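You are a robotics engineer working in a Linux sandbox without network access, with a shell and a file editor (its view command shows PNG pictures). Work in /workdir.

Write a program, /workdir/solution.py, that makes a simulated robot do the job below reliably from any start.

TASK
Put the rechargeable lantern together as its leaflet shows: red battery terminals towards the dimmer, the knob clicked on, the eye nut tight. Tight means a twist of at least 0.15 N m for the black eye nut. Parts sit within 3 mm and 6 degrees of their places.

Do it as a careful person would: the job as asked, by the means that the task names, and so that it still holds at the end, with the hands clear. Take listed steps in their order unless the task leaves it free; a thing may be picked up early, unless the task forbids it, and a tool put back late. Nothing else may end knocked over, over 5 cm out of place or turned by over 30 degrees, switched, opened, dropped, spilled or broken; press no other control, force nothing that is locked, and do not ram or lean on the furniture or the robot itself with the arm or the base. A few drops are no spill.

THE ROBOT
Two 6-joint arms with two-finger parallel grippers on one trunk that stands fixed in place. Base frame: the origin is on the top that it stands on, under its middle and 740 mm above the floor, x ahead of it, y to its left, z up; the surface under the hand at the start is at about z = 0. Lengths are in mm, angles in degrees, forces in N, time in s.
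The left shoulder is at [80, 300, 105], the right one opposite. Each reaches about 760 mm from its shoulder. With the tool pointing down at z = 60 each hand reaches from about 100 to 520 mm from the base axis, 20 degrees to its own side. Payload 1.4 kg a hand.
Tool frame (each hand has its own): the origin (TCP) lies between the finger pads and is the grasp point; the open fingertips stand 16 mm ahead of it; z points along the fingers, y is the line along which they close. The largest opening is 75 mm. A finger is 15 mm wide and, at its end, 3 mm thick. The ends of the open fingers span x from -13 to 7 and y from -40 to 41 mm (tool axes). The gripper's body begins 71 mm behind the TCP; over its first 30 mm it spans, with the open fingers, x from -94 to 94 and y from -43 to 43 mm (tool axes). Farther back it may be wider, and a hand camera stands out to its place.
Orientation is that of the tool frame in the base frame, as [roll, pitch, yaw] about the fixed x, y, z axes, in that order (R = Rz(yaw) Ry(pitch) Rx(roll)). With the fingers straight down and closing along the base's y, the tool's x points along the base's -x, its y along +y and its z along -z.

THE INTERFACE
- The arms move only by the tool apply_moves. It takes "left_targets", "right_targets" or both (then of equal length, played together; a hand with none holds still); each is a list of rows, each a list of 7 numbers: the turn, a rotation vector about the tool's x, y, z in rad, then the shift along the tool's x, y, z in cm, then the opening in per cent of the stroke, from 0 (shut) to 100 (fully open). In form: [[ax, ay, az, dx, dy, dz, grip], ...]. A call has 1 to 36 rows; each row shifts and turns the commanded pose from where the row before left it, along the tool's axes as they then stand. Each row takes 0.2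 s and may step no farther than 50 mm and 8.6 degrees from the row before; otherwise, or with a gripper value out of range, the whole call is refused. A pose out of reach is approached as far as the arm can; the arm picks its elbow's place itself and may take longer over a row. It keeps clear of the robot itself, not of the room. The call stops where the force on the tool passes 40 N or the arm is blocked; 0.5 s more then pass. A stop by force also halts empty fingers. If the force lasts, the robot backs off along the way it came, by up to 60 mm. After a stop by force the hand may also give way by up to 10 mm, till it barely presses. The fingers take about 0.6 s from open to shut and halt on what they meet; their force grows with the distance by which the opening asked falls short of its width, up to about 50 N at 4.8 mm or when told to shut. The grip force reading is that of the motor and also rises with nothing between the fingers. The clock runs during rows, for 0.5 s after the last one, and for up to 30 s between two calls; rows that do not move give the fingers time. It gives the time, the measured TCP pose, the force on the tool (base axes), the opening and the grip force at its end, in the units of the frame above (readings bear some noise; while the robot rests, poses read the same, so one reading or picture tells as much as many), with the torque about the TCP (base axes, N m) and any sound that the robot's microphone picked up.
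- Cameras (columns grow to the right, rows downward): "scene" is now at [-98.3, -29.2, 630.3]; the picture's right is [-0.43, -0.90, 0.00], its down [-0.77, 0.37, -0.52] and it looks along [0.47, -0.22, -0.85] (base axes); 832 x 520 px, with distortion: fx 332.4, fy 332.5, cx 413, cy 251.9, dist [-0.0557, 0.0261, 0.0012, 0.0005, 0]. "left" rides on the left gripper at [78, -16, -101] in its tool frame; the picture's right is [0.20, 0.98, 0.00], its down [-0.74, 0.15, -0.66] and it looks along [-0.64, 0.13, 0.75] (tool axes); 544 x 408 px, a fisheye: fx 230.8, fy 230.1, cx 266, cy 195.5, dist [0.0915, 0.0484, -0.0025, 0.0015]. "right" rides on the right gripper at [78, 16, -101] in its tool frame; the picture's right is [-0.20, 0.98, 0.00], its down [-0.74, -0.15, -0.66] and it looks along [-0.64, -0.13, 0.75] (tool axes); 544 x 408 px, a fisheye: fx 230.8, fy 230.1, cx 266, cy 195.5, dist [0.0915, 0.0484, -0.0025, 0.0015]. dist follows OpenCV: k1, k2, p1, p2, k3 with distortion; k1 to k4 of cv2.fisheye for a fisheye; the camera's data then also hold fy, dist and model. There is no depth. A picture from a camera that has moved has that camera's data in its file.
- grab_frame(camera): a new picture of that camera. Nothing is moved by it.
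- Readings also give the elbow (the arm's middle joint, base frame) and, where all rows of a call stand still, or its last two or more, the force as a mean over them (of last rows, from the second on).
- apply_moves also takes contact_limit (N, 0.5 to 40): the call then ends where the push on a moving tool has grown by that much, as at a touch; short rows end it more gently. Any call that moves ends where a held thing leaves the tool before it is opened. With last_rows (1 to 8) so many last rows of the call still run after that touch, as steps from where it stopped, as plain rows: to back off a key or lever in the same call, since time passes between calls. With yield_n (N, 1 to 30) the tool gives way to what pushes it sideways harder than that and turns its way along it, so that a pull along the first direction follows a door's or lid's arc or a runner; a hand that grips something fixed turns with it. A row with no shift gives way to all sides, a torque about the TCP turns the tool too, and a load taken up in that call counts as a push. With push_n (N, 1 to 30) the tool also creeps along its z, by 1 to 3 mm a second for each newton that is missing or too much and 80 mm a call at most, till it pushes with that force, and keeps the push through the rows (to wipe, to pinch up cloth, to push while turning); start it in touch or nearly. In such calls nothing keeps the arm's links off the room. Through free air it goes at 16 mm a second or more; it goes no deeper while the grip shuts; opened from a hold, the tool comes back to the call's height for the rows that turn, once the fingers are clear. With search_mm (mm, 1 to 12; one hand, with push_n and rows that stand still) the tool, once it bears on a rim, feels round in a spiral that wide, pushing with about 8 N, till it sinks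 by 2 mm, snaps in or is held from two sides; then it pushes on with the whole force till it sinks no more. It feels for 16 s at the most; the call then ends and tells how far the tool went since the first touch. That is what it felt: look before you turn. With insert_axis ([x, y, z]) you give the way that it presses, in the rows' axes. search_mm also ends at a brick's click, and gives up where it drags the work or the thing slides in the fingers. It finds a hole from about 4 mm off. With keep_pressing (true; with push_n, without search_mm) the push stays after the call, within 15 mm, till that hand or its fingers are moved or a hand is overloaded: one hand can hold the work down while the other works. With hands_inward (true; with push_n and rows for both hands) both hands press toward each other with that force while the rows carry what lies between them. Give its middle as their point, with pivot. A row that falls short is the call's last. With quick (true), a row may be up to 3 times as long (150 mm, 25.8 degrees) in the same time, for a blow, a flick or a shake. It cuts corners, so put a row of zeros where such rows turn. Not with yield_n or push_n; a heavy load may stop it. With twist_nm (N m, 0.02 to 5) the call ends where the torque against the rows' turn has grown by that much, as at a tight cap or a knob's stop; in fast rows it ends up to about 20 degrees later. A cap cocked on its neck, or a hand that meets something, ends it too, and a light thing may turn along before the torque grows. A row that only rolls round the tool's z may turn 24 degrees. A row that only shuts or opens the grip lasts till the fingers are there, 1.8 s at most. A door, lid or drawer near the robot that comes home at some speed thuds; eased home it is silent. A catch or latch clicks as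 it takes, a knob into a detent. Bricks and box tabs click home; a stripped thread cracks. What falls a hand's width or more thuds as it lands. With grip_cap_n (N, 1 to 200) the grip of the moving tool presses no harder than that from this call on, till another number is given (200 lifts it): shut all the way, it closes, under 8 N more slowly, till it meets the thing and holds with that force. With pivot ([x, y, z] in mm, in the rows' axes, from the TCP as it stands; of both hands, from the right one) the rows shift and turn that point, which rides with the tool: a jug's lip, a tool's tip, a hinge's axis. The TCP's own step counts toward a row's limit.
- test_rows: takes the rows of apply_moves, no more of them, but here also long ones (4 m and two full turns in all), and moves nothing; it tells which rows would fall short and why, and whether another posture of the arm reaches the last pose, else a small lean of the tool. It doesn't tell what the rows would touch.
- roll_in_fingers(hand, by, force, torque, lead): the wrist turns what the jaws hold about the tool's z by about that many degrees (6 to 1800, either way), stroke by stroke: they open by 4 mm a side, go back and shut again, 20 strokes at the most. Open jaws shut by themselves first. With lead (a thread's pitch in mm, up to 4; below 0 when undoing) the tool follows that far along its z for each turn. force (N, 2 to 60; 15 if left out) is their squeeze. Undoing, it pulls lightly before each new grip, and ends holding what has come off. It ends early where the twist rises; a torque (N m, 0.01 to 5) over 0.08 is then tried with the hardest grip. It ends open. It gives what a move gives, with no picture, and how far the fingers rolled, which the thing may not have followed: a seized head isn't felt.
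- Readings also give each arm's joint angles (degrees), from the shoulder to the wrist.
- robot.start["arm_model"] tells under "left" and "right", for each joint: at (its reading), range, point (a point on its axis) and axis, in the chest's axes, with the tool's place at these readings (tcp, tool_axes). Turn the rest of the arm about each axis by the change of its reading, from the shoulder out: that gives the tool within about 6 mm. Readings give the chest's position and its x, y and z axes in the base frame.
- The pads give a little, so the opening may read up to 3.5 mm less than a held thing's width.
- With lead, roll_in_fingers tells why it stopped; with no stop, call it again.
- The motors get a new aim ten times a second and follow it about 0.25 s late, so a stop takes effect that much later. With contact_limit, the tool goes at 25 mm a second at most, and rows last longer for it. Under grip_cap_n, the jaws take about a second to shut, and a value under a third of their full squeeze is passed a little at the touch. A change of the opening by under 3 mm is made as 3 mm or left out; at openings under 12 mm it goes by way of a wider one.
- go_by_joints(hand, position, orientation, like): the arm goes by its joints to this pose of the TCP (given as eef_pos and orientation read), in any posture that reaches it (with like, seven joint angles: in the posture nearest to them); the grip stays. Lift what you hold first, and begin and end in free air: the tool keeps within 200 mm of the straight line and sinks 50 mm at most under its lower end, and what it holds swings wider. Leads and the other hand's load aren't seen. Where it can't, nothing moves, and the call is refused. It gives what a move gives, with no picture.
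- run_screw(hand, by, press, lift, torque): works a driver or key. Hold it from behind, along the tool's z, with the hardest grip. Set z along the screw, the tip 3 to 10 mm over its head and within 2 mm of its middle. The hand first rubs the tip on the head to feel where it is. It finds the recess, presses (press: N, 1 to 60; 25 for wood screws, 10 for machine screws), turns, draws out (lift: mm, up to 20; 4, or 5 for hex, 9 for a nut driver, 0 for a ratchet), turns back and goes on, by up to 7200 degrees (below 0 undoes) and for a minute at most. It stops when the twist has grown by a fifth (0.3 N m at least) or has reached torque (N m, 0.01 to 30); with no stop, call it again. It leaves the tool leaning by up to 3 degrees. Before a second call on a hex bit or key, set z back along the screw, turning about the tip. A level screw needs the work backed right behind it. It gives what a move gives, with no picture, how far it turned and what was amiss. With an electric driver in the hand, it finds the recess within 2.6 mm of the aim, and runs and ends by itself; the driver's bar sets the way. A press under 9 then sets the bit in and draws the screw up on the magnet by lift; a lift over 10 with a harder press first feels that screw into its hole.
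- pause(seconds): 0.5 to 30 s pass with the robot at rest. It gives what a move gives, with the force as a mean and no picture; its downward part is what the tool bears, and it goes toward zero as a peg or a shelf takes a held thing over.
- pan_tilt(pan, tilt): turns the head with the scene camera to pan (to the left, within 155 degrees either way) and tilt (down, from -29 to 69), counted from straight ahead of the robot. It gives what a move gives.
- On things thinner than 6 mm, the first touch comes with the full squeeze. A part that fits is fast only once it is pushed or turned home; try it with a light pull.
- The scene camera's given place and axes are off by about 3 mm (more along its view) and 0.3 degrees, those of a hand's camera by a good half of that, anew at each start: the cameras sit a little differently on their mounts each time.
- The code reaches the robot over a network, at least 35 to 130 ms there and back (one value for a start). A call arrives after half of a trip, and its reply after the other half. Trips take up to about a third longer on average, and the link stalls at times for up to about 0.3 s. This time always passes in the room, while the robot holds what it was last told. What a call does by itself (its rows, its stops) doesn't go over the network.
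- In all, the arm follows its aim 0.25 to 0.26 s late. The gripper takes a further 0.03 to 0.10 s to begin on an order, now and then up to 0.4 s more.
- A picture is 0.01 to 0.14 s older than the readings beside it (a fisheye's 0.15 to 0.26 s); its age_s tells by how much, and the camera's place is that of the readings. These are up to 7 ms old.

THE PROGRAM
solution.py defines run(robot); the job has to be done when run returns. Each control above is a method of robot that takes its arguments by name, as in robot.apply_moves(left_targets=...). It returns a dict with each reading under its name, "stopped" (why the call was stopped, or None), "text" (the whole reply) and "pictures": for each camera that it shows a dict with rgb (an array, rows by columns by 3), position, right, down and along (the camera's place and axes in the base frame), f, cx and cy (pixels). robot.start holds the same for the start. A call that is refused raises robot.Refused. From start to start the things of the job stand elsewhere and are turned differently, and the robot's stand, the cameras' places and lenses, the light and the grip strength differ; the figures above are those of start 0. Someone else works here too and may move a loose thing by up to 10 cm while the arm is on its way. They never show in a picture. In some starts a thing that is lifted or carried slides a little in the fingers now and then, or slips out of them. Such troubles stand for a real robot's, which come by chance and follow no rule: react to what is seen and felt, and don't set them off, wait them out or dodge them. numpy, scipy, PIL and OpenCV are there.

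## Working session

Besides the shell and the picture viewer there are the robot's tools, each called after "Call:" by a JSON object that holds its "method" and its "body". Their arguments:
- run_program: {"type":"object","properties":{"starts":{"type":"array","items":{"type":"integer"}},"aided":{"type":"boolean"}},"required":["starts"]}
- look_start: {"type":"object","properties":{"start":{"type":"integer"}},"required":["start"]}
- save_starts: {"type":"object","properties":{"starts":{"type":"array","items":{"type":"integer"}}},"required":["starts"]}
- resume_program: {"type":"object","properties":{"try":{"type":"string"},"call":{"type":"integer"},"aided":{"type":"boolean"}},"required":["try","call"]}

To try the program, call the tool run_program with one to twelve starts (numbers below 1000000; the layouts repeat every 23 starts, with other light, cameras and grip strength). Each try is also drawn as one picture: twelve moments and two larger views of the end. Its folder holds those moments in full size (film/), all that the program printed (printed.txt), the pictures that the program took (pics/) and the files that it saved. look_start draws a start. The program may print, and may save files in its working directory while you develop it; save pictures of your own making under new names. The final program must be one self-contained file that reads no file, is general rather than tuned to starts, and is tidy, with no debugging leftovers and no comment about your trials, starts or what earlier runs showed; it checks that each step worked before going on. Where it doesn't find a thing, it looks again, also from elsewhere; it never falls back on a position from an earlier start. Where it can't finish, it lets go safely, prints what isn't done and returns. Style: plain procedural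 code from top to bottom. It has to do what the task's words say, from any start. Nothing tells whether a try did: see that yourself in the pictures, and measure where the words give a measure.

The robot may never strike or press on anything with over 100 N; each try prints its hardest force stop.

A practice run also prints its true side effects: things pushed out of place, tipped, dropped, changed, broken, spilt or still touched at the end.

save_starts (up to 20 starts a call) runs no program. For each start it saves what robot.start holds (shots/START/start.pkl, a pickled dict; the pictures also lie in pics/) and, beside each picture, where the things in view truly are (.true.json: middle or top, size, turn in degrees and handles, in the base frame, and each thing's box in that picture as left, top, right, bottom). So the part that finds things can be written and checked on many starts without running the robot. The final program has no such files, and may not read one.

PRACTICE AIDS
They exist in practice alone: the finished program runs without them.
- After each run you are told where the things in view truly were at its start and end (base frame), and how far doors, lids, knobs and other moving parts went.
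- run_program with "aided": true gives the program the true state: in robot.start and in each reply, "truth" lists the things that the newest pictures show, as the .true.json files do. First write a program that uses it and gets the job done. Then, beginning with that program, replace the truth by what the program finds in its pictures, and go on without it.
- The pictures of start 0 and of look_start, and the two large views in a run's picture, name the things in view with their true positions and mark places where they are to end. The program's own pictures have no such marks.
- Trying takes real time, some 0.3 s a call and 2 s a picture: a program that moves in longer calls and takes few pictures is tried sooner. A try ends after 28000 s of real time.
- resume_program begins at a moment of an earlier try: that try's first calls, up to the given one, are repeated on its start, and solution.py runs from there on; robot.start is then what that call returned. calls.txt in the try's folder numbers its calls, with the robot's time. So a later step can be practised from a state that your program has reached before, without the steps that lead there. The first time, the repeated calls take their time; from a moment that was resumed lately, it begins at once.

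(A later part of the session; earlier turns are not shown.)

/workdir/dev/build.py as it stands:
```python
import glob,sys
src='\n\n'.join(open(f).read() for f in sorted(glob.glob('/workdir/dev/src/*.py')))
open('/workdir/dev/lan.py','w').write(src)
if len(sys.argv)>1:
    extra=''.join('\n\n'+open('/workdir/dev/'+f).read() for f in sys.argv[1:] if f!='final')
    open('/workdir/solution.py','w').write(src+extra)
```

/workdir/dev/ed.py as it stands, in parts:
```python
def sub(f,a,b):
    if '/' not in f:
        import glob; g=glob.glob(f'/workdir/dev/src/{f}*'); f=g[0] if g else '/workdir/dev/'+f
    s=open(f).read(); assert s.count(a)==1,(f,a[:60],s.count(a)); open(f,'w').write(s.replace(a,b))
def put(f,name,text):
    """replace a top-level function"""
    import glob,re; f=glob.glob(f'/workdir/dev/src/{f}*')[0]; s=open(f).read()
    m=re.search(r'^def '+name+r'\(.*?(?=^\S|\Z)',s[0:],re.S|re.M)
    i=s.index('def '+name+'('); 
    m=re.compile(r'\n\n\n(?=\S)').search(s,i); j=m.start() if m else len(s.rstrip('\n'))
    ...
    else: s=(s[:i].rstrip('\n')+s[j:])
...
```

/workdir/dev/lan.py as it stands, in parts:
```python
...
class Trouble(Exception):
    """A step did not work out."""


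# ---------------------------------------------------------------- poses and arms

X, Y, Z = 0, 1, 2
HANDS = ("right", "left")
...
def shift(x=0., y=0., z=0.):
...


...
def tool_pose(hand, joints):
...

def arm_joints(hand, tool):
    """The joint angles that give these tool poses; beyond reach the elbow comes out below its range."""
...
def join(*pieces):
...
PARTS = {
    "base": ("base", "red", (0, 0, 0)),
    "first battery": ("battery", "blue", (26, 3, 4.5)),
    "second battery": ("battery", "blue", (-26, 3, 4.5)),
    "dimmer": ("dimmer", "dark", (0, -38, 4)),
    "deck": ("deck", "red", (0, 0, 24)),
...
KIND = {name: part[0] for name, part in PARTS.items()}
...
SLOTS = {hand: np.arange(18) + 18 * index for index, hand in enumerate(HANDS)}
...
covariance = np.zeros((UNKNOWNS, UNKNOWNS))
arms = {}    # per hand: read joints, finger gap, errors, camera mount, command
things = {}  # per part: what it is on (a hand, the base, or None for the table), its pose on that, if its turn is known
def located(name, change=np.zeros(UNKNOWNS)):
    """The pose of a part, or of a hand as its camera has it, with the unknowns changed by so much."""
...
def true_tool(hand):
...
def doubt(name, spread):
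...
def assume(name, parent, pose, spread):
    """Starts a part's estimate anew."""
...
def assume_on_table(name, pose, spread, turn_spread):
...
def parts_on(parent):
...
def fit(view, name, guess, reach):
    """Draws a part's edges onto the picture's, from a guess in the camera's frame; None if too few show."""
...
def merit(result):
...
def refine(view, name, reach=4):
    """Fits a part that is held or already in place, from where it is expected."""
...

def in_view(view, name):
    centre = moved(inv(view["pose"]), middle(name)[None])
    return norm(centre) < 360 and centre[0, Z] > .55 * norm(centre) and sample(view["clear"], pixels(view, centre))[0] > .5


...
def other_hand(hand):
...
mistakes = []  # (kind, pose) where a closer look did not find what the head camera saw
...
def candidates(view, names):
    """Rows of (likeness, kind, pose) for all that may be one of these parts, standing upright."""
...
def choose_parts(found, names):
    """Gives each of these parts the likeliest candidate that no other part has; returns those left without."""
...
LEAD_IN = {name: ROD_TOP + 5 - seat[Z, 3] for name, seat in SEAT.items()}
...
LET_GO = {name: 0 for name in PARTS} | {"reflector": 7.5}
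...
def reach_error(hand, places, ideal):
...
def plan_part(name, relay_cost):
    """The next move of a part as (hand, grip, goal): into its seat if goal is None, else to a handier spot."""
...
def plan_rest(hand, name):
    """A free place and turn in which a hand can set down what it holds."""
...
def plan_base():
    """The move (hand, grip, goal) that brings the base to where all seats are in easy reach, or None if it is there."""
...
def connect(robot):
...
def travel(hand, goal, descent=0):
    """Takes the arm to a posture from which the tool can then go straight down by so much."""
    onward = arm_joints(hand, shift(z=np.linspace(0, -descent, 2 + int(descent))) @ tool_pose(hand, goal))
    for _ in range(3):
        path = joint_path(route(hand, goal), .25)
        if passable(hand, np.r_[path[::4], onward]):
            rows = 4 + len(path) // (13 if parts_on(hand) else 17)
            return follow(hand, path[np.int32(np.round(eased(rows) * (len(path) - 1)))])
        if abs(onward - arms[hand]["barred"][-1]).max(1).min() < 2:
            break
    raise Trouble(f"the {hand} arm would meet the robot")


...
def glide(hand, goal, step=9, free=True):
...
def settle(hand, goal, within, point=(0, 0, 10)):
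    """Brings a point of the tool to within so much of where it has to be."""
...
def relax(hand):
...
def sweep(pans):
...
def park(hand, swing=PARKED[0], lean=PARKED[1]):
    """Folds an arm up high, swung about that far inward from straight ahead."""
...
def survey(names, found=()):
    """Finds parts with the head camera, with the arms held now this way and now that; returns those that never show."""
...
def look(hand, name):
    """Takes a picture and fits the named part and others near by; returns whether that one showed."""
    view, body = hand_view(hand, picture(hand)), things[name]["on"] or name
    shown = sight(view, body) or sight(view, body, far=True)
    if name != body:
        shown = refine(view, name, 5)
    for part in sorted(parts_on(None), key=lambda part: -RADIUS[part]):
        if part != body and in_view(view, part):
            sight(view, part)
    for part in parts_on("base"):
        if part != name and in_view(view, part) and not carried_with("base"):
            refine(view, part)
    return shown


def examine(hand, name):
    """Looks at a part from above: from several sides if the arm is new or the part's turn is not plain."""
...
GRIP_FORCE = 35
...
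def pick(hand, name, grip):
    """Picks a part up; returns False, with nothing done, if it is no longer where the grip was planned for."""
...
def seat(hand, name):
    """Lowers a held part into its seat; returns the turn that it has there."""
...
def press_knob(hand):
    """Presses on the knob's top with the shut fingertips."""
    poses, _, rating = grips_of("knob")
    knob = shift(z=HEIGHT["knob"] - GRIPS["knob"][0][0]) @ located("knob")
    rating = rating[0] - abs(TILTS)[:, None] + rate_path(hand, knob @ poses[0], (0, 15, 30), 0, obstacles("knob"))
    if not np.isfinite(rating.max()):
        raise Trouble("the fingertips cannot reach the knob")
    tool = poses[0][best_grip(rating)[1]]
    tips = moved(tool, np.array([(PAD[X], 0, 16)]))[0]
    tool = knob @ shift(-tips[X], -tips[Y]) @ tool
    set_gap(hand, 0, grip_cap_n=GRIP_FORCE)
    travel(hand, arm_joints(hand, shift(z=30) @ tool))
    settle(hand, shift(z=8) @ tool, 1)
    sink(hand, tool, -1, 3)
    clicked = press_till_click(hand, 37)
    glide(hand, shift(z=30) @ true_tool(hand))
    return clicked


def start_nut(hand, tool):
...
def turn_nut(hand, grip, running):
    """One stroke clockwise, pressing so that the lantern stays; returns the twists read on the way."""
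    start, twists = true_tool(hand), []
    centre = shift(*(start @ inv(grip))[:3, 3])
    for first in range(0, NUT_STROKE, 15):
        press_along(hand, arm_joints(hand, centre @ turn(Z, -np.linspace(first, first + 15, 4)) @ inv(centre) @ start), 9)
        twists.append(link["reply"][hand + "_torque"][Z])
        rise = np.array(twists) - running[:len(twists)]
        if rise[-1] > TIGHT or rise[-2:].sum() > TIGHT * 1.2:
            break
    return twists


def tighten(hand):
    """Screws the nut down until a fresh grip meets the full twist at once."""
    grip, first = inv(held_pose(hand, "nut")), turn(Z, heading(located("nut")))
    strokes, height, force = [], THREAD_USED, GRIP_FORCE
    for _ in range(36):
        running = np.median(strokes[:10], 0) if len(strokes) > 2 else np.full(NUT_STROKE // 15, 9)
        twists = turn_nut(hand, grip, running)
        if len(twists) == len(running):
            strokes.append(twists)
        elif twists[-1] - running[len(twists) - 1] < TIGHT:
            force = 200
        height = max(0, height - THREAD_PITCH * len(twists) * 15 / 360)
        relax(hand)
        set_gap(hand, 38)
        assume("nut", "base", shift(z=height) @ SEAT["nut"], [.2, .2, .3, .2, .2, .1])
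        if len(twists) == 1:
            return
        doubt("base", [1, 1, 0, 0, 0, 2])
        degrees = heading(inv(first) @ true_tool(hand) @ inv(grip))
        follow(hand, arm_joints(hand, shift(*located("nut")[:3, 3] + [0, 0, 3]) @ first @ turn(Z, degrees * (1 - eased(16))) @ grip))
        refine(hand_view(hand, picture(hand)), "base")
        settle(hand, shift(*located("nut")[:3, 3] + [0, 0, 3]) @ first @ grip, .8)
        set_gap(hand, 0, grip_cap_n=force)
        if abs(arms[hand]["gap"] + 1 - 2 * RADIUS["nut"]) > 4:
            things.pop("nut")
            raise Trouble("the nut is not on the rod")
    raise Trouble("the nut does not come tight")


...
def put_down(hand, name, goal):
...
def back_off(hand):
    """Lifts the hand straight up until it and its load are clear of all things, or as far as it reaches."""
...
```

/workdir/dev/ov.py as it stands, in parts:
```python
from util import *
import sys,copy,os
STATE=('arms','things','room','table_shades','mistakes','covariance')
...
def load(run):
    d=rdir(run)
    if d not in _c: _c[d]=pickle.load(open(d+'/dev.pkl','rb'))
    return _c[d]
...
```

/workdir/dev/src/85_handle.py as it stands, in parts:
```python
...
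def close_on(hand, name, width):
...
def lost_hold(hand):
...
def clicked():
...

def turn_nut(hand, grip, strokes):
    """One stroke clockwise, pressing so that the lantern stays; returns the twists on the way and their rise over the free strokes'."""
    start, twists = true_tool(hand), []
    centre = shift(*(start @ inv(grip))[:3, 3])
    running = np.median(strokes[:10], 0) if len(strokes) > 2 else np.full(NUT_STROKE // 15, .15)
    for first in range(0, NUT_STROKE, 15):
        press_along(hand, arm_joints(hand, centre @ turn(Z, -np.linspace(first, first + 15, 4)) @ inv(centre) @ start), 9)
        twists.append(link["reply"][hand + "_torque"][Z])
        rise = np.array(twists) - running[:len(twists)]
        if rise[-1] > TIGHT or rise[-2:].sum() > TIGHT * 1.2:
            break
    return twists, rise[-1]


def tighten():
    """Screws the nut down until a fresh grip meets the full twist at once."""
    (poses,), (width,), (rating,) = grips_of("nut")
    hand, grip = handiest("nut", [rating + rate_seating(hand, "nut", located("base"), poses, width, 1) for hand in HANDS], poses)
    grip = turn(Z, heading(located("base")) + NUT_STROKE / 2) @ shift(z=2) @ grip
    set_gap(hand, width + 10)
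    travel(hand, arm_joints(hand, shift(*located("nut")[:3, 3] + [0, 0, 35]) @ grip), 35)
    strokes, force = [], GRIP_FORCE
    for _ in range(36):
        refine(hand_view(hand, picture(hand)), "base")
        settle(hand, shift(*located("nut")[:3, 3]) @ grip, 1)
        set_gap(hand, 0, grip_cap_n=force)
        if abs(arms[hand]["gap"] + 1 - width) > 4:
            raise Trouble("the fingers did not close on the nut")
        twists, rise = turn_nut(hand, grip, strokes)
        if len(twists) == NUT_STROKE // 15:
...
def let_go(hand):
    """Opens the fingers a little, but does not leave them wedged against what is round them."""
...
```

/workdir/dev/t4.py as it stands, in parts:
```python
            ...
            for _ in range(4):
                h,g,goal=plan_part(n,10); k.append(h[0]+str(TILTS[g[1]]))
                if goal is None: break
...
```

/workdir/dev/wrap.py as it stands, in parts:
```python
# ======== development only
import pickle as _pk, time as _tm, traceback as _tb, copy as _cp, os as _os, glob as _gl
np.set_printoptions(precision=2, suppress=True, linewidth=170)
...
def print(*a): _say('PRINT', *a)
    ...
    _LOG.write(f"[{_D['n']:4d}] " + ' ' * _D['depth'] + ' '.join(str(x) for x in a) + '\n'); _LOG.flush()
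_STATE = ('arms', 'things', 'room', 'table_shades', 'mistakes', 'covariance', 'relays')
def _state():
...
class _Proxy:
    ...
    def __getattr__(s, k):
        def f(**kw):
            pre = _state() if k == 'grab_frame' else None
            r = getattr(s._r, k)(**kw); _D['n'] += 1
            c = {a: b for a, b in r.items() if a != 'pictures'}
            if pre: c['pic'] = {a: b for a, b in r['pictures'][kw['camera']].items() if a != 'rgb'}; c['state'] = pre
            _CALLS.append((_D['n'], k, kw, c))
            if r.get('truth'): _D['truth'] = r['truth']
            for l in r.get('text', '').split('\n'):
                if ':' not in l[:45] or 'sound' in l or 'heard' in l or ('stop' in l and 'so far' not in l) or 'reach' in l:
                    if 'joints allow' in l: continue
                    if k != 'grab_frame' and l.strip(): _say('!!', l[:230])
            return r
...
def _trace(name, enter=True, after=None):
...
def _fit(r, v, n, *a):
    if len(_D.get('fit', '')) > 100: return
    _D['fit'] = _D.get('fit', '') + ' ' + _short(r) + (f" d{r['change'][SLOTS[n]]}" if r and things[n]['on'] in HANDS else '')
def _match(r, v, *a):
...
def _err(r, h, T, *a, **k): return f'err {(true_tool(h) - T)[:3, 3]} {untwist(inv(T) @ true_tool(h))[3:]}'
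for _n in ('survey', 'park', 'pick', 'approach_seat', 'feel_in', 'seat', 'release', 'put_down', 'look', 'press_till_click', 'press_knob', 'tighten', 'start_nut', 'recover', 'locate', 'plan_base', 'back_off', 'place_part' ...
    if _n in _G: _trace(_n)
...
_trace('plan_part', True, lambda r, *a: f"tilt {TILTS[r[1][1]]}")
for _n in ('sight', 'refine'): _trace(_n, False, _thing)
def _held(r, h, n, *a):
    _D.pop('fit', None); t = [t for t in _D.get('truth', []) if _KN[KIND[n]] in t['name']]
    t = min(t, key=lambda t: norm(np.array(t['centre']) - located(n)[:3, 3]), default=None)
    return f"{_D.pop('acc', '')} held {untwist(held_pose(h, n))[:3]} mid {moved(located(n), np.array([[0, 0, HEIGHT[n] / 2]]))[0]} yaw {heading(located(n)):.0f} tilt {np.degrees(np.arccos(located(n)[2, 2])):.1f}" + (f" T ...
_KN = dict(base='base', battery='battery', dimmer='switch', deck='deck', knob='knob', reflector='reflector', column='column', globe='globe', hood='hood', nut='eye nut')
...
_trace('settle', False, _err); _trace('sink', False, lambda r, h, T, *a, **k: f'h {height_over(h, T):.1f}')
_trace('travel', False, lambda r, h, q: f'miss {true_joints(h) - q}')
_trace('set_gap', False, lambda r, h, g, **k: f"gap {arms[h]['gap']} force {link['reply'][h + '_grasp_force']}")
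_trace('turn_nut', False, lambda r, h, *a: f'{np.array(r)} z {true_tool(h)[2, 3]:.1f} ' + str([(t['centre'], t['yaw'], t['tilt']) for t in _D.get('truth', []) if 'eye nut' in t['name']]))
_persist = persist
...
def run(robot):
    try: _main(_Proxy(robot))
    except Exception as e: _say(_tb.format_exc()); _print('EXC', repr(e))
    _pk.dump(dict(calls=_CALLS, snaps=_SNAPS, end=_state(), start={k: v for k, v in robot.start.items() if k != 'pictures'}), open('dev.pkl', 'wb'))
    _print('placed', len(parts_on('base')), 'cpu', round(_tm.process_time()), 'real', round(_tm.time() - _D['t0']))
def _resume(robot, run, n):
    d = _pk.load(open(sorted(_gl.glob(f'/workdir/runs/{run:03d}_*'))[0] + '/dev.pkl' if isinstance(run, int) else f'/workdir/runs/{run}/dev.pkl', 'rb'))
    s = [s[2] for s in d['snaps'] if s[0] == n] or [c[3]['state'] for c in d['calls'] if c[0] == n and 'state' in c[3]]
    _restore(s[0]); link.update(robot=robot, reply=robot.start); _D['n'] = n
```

```bash
cd /workdir/dev; cat > src/90_run.py <<'E'
# ---------------------------------------------------------------- the job

relays = []  # the parts that were set down on the way to their seats
redone = []  # the parts that were taken off their seats again


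def nearest_hand(name):
    return min(HANDS, key=lambda hand: reach_error(hand, located(name)[:3, 3], 0) - 150 * arms[hand]["calibrated"])


def loose_parts():
    return [name for name in list(PARTS)[1:] if name not in parts_on("base")]


def locate(name):
    """Makes sure of a part's pose with a hand's camera, searching the table anew if it is not where it was."""
    for searches in range(4):
        if searches or name not in things:
            survey(loose_parts() + ["base"] * (not parts_on("base")))
        if name in things:
            hand = nearest_hand(name)
            park(other_hand(hand))
            if examine(hand, name):
                return
            mistakes.append((KIND[name], located(name)))
    raise Stuck(f"the {name} does not show")


def take(name, plan):
    """Picks a part up as planned; returns False if the plan has to be made anew."""
    hand, grip, _ = plan
    park(other_hand(hand))
    if not arms[hand]["calibrated"]:
        examine(hand, name)
        return False
    return pick(hand, name, grip)


def place_base():
    """Moves the base to where all its seats are in easy reach; returns whether it stands there."""
    locate("base")
    plan = plan_base() if relays.count("base") < 2 else None
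    if plan and take("base", plan):
        put_down(plan[0], "base", plan[2])
        relays.append("base")
    return plan is None


def mount(hand, name):
    """Seats a held part, lets go and checks it; one that does not sit is gripped again, if it can come off."""
    pose = seat(hand, name)
    tool, held, width = true_tool(hand), things[name]["pose"], arms[hand]["gap"] + 1
    let_go(hand)
    assume(name, "base", pose, [.6, .6, 1, .5, .5, 2])
    doubt("base", [1, 1, 0, 0, 0, 1])
    glide(hand, shift(z=LEAD_IN[name] - LET_GO[name]) @ tool)
    if examine(hand, name):
        return
    if name in redone or name in ("knob", "reflector", "nut"):
        print(f"The {name} went down into its seat, but does not show there plainly.")
        return
    redone.append(name)
    travel(hand, arm_joints(hand, shift(z=LEAD_IN[name]) @ tool), LEAD_IN[name])
    settle(hand, tool, 1.5)
    close_on(hand, name, width)
    assume(name, hand, held, [2, 1, 2, 1, 3, 2])
    raise Trouble(f"the {name} does not sit right")


def place_part(name):
    """Makes the next move with a part; returns whether it is now in its seat and fast."""
    if name not in parts_on("base"):
        if not things["base"]["turn known"]:
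            locate("base")
        locate(name)
        hand, _, goal = plan = plan_part(name, 10 + 14 * relays.count(name))
        if not take(name, plan):
            return False
        if goal is not None:
            put_down(hand, name, goal)
            relays.append(name)
            return False
        mount(hand, name)
    if name == "knob" and not clicked():
        press_knob()
    if name == "nut":
        tighten()
    return True


def recover():
    """After a mishap: lifts the hands clear, and sets down what they still hold."""
    for hand in HANDS:
        relax(hand)
        for name in parts_on(hand):
            if lost_hold(hand):
                below = shift(*located(name)[:2, 3])
                things.pop(name)
                assume_on_table(name, below, 30, 1)
        if not parts_on(hand) and not arms[hand]["opening"]:
            let_go(hand)
        back_off(hand)
        for name in parts_on(hand):
            put_down(hand, name, plan_rest(hand, name))


def persist(step, *arguments):
    """Repeats a step until it says that it is done, recovering from its mishaps."""
    for hand in HANDS:
        arms[hand]["barred"].clear()
    shaken = False
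    for _ in range(14):
        try:
            if shaken:
                recover()
            shaken = False
            if step(*arguments):
                return
        except Trouble as trouble:
            print(f"Trying again: {trouble}.")
            shaken = True
    raise Stuck("there were too many mishaps")


def withdraw():
    """Leaves the hands empty and clear, as well as that can be done."""
    for _ in range(3):
        try:
            recover()
            break
        except Trouble as trouble:
            print(f"While letting go: {trouble}.")
    for hand in HANDS:
        park(hand)


def run(robot):
    connect(robot)
    to_do = list(PARTS)[1:]
    try:
        found = [find for view in sweep((-50, 0, 50)) for find in candidates(view, PARTS)]
        choose_parts(found, list(PARTS))
        survey(list(PARTS), found)
        persist(place_base)
        while to_do:
            persist(place_part, to_do[0])
            to_do.pop(0)
        print("The lantern is together.")
    except (Trouble, Stuck) as trouble:
        print(f"Stopped, as {trouble}. Not done: {', '.join(to_do)}.")
    withdraw()
E
cat > /tmp/e.py <<'E'
import sys; sys.path.insert(0,'/workdir/dev')
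from ed import *
sub('10','''    """A step did not work out."""
''','''    """A step did not work out."""


class Stuck(Exception):
    """The job cannot be finished."""
''')
sub('40','''def in_view(view, name):''','''def sits(view, name):
    """Whether a part on the base shows within the allowed play of its place."""
    before = covariance.copy()
    doubt(name, [1.5, 1.5, 2, 2.5, 2.5, 2.5])
    result = fit(view, name, inv(view["pose"]) @ located(name), 6)
    covariance[:] = before
    if merit(result) < .42:
        return False
    error = result["change"][SLOTS[name]]
    return norm(error[:3]) < 3 and norm(error[3:5]) < 6


def in_view(view, name):''')
sub('80','''        shown = refine(view, name, 5)
''','''        shown = sits(view, name)
        if shown:
            refine(view, name, 5)
''')
sub('85','def turn_nut(hand, grip, strokes):','def turn_nut(hand, grip, strokes, push=9):')
sub('85','@ inv(centre) @ start), 9)','@ inv(centre) @ start), push)')
sub('85','strokes, force = [], GRIP_FORCE','strokes, force, push = [], GRIP_FORCE, 9')
sub('85','turn_nut(hand, grip, strokes)\n','turn_nut(hand, grip, strokes, push)\n')
sub('85','            force = 200\n','            force, push = 200, min(push + 4, 21)\n')
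sub('85','''    glide(hand, shift(z=30) @ true_tool(hand))
''','''    glide(hand, shift(z=30) @ true_tool(hand))
    if not clicked():
        print("The knob was pressed home, but no click was heard.")
''')
sub('70','''    onward = arm_joints(hand, shift(z=np.linspace(0, -descent, 2 + int(descent))) @ tool_pose(hand, goal))
''','''    onward = arm_joints(hand, shift(z=np.linspace(0, -descent, 2 + int(descent / 3))) @ tool_pose(hand, goal))
''')
# wrap
sub('wrap.py',"'covariance', 'relays')","'covariance', 'relays', 'redone')")
sub('wrap.py',"if 'joints allow' in l: continue","if 'joints allow' in l or 'every row is in reach' in l: continue")
sub('wrap.py',"lambda r, h, q: f'miss","lambda r, h, q, *a: f'miss")
sub('wrap.py',"'seat', 'release', 'put_down', 'look', 'press_till_click', 'press_knob', 'tighten', 'start_nut', 'recover'","'seat', 'mount', 'push_in', 'line_up', 'let_go', 'put_down', 'look', 'press_knob', 'tighten', 'recover'")
sub('wrap.py',"for _n in ('sight', 'refine'): _trace(_n, False, _thing)","for _n in ('sight', 'refine', 'sits'): _trace(_n, False, _thing)\nfor _n in ('rub', 'press_home'): _trace(_n, False, lambda r, h, *a: f'z {true_tool(h)[2, 3]:.1f}')")
sub('wrap.py',"if r and things[n]['on'] in HANDS else '')","if r and things[n]['on'] else '')")
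sub('wrap.py',"f'{np.array(r)} z","f'{np.array(r[0])} z")
sub('wrap.py',"""return f"{_D.pop('acc', '')} held""","""return f"{_D.pop('acc', 'NOFIT')} held""")
sub('wrap.py',"open('dev.pkl', 'wb'))","_gz.open('dev.pkl.gz', 'wb', 1))")
sub('wrap.py',"import pickle as _pk,","import gzip as _gz, pickle as _pk,")
sub('wrap.py',"""    d = _pk.load(open(sorted(_gl.glob(f'/workdir/runs/{run:03d}_*'))[0] + '/dev.pkl' if isinstance(run, int) else f'/workdir/runs/{run}/dev.pkl', 'rb'))""","""    d = _pk.load(_gz.open(f'/workdir/runs/{run}/dev.pkl.gz', 'rb'))""")
sub('ov.py',"pickle.load(open(d+'/dev.pkl','rb'))","pickle.load(open(d+'/dev.pkl','rb') if os.path.exists(d+'/dev.pkl') else gzip.open(d+'/dev.pkl.gz'))")
sub('ov.py',"import sys,copy,os","import sys,copy,os,gzip")
E
python3 /tmp/e.py && python3 build.py wrap.py exp.py && python3 -m pyflakes lan.py; grep -n "_gz.open('dev" wrap.py; (python3 t4.py 0 1 2 3 4 5 6 7 8 9 10 11 > /tmp/p1.txt 2>&1 & python3 t4.py 12 13 14 15 16 17 18 19 20 21 22 > /tmp/p2.txt 2>&1; wait); cat /tmp/p1.txt /tmp/p2.txt
```

```text
94:    _pk.dump(dict(calls=_CALLS, snaps=_SNAPS, end=_state(), start={k: v for k, v in robot.start.items() if k != 'pictures'}), _gz.open('dev.pkl.gz', 'wb', 1))
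0 miss[] base [ 373. -157.] r [344, 553] w 16 2s | fir:r0 sec:r40 dim:r-5>r-40 dec:r-55 kno:r5 ref:r20 col:r-20 glo:r-35 hoo:r-20 nut:r-30 5s
1 miss[] base [ 329. -145.] r [310, 519] w 23 1s | fir:r15 sec:r35 dim:l-5>r-40 dec:r30 kno:r20 ref:r20 col:r-35 glo:r-25 hoo:r-25 nut:r-25 4s
2 miss[] base [ 381. -195.] r [337, 589] w 22 1s | fir:r-10>r-50 sec:r-15>r10 dim:r-40 dec:r-55 kno:r-5 ref:r20 col:r-20 glo:r-30 hoo:r-50 nut:r-30 5s
3 miss[] base [ 390. -203.] r [343, 601] w 21 1s | fir:r-45 sec:r5 dim:r-5>r-40 dec:r25 kno:r10 ref:r-20>r20 col:r-25 glo:r-25 hoo:r-20 nut:r-30 4s
4 miss[] base [379.   8.] r [443, 432] w 14 9s | fir:l-25>l-50 sec:l0 dim:l-5>l-5>l-5>l-5>LOOP dec:l30 kno:l15 ref:r25 col:r-30 glo:r-30 hoo:r-25 nut:r-40 14s
5 miss[] base [330. -45.] r [371, 438] w 18 2s | fir:r-10>r10 sec:r10 dim:l-5>r-5 dec:r-5>r25 kno:r-5 ref:r-20>r20 col:r-25 glo:r-30 hoo:r-20 nut:r-30 6s
6 miss[] base [ 327. -456.] r [309, 801] w 22 1s | fir:r15 sec:r10 dim:r-40 dec:r25 kno:r-5 ref:r20 col:r-20 glo:r-40 hoo:r-15 nut:r-30 2s
7 miss['knob'] base [428. -73.] r [432, 523] w 16 1s | fir:r-50 sec:r-55 dim:l-5>r-40 dec:l-5>r30 ref:r25 col:r-30 glo:r-30 hoo:r-25 nut:r-40 4s
8 miss[] base [ 269. -378.] r [223, 709] w 19 2s | fir:r20>r10 sec:r10 dim:r10 dec:r30 kno:r10 ref:r25 col:r-25 glo:r-30 hoo:r-20 nut:r-20 4s
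9 miss[] base [ 404. -128.] r [384, 549] w 14 10s | fir:r0 sec:r0 dim:l-5>r-40 dec:r25 kno:r-5 ref:r25 col:r-25 glo:r-35 hoo:r-20 nut:r-35 13s
10 miss[] base [ 189. -180.] r [176, 497] w -inf -> right [ 340. -460.] turn 43 w 22 9s | fir:r-25>r15 sec:r35 dim:r-5 dec:r-55 kno:l10>r-5 ref:r20 col:r-20 glo:r-25 hoo:r-15 nut:r-25 13s
11 miss[] base [ 381. -149.] r [354, 551] w 23 1s | fir:r0>r15 sec:r5 dim:r-40 dec:r-55 kno:r25 ref:r20 col:r-25 glo:r-45 hoo:r-50 nut:r-30 3s
12 miss[] base [ 250. -228.] r [203, 561] w 19 2s | fir:r-5>r35 sec:r35 dim:r10 dec:r30 kno:r-5 ref:r20 col:r-25 glo:r-30 hoo:r-20 nut:r-20 4s
13 miss[] base [ 308. -117.] r [308, 485] w 19 2s | fir:r25>r10 sec:r-5>r35 dim:r-40 dec:r-55 kno:r-40 ref:r20 col:r-20 glo:r-25 hoo:r-30 nut:r-30 5s
14 miss[] base [ 189. -111.] r [228, 430] w 22 1s | fir:r15 sec:r40 dim:l-40 dec:r30 kno:r5 ref:r25 col:r-30 glo:r-30 hoo:r-15 nut:r-25 3s
15 miss[] base [277.   8.] r [376, 363] w 17 2s | fir:r15 sec:l15 dim:r-40 dec:r30 kno:r0 ref:r20 col:r-25 glo:r-30 hoo:r-20 nut:r-30 4s
16 miss[] base [364. -42.] r [398, 457] w 19 2s | fir:r-30>r10 sec:r10 dim:r-40 dec:l-5>r30 kno:r30 ref:r20 col:r-25 glo:r-30 hoo:r-20 nut:r-35 5s
17 miss[] base [ 422. -151.] r [391, 578] w 15 2s | fir:r0 sec:r-5>r-45 dim:r-40 dec:r25 kno:r15 ref:r25 col:r-25 glo:r-30 hoo:r-20 nut:r-35 4s
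18 miss[] base [ 452. -258.] r [394, 681] w 17 1s | fir:r15 sec:r-20>r35 dim:r15 dec:r-55 kno:r-5 ref:r20 col:r-25 glo:r-30 hoo:r-20 nut:r-30 4s
19 miss[] base [231. -74.] r [283, 411] w 19 2s | fir:l-15>l-50 sec:l-45>r-50 dim:l-10>r-5 dec:l30 kno:l-5 ref:l30 col:l-25 glo:r-25 hoo:r-15 nut:r-40 6s
20 miss[] base [ 554. -247.] r [496, 737] w 2 -> right [ 300. -360.] turn 5 w 23 9s | fir:r0 sec:r5 dim:r-5>r-40 dec:r30 kno:r5 ref:r25 col:r-20 glo:r-25 hoo:r-30 nut:r-30 12s
21 miss[] base [ 301. -168.] r [274, 526] w 19 2s | fir:r0 sec:r-45 dim:r-5 dec:r30 kno:r5 ref:r20 col:r-20 glo:r-25 hoo:r-15 nut:r-20 4s
22 miss[] base [ 381. -125.] r [365, 532] w 22 1s | fir:r15 sec:r10 dim:r-40 dec:r-5>r30 kno:r-5 ref:r-25>r20 col:r-25 glo:r-25 hoo:r-20 nut:r-30 3s
python3.13: No module named pyflakes
```

```bash
cd /workdir/dev; cat > chk.py <<'E'
import dis,builtins,types,ast,sys
import lan
src=open('lan.py').read()
def walk(c):
    yield c
    for k in c.co_consts:
        if isinstance(k,types.CodeType): yield from walk(k)
used=set()
for c in walk(compile(src,'lan','exec')):
    for i in dis.get_instructions(c):
        if i.opname in('LOAD_GLOBAL','LOAD_NAME'):
            used.add(i.argval)
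            if not hasattr(lan,i.argval) and not hasattr(builtins,i.argval): print('UNDEFINED',i.argval,'in',c.co_name)
print('unused:',[n for n in vars(lan) if n not in used and not n.startswith('__')])
print('lines',src.count('\n'),'long',[i+1 for i,l in enumerate(src.split('\n')) if len(l)>135])
E
cat > /tmp/e.py <<'E'
import sys; sys.path.insert(0,'/workdir/dev')
from ed import *
sub('t4.py',"h,g,goal=plan_part(n,10);","h,g,goal=plan_part(n,10+14*len(k)); arms[h]['calibrated']=True;")
sub('wrap.py',"            pre = _state()","            if _D['n'] > _D.get('max', 1500) or _tm.time() - _D['t0'] > _D.get('tmax', 7000): raise RuntimeError('dev limit')\n            pre = _state()")
sub('wrap.py',"    _pk.dump(dict(calls","    _f = _gz.open('dev.pkl.gz', 'wb', 1)\n    _pk.dump(dict(calls")
sub('wrap.py',", _gz.open('dev.pkl.gz', 'wb', 1))",", _f); _f.close()")
E
python3 /tmp/e.py; python3 build.py wrap.py exp.py; python3 chk.py; python3 t4.py 4
```

```text
unused: ['run']
lines 2081 long [1127, 1313, 1857]
4 miss[] base [379.   8.] r [443, 432] w 14 9s | fir:l-25>l-50 sec:l0 dim:l-50 dec:l30 kno:l15 ref:r25 col:r-30 glo:r-30 hoo:r-25 nut:r-40 12s
```

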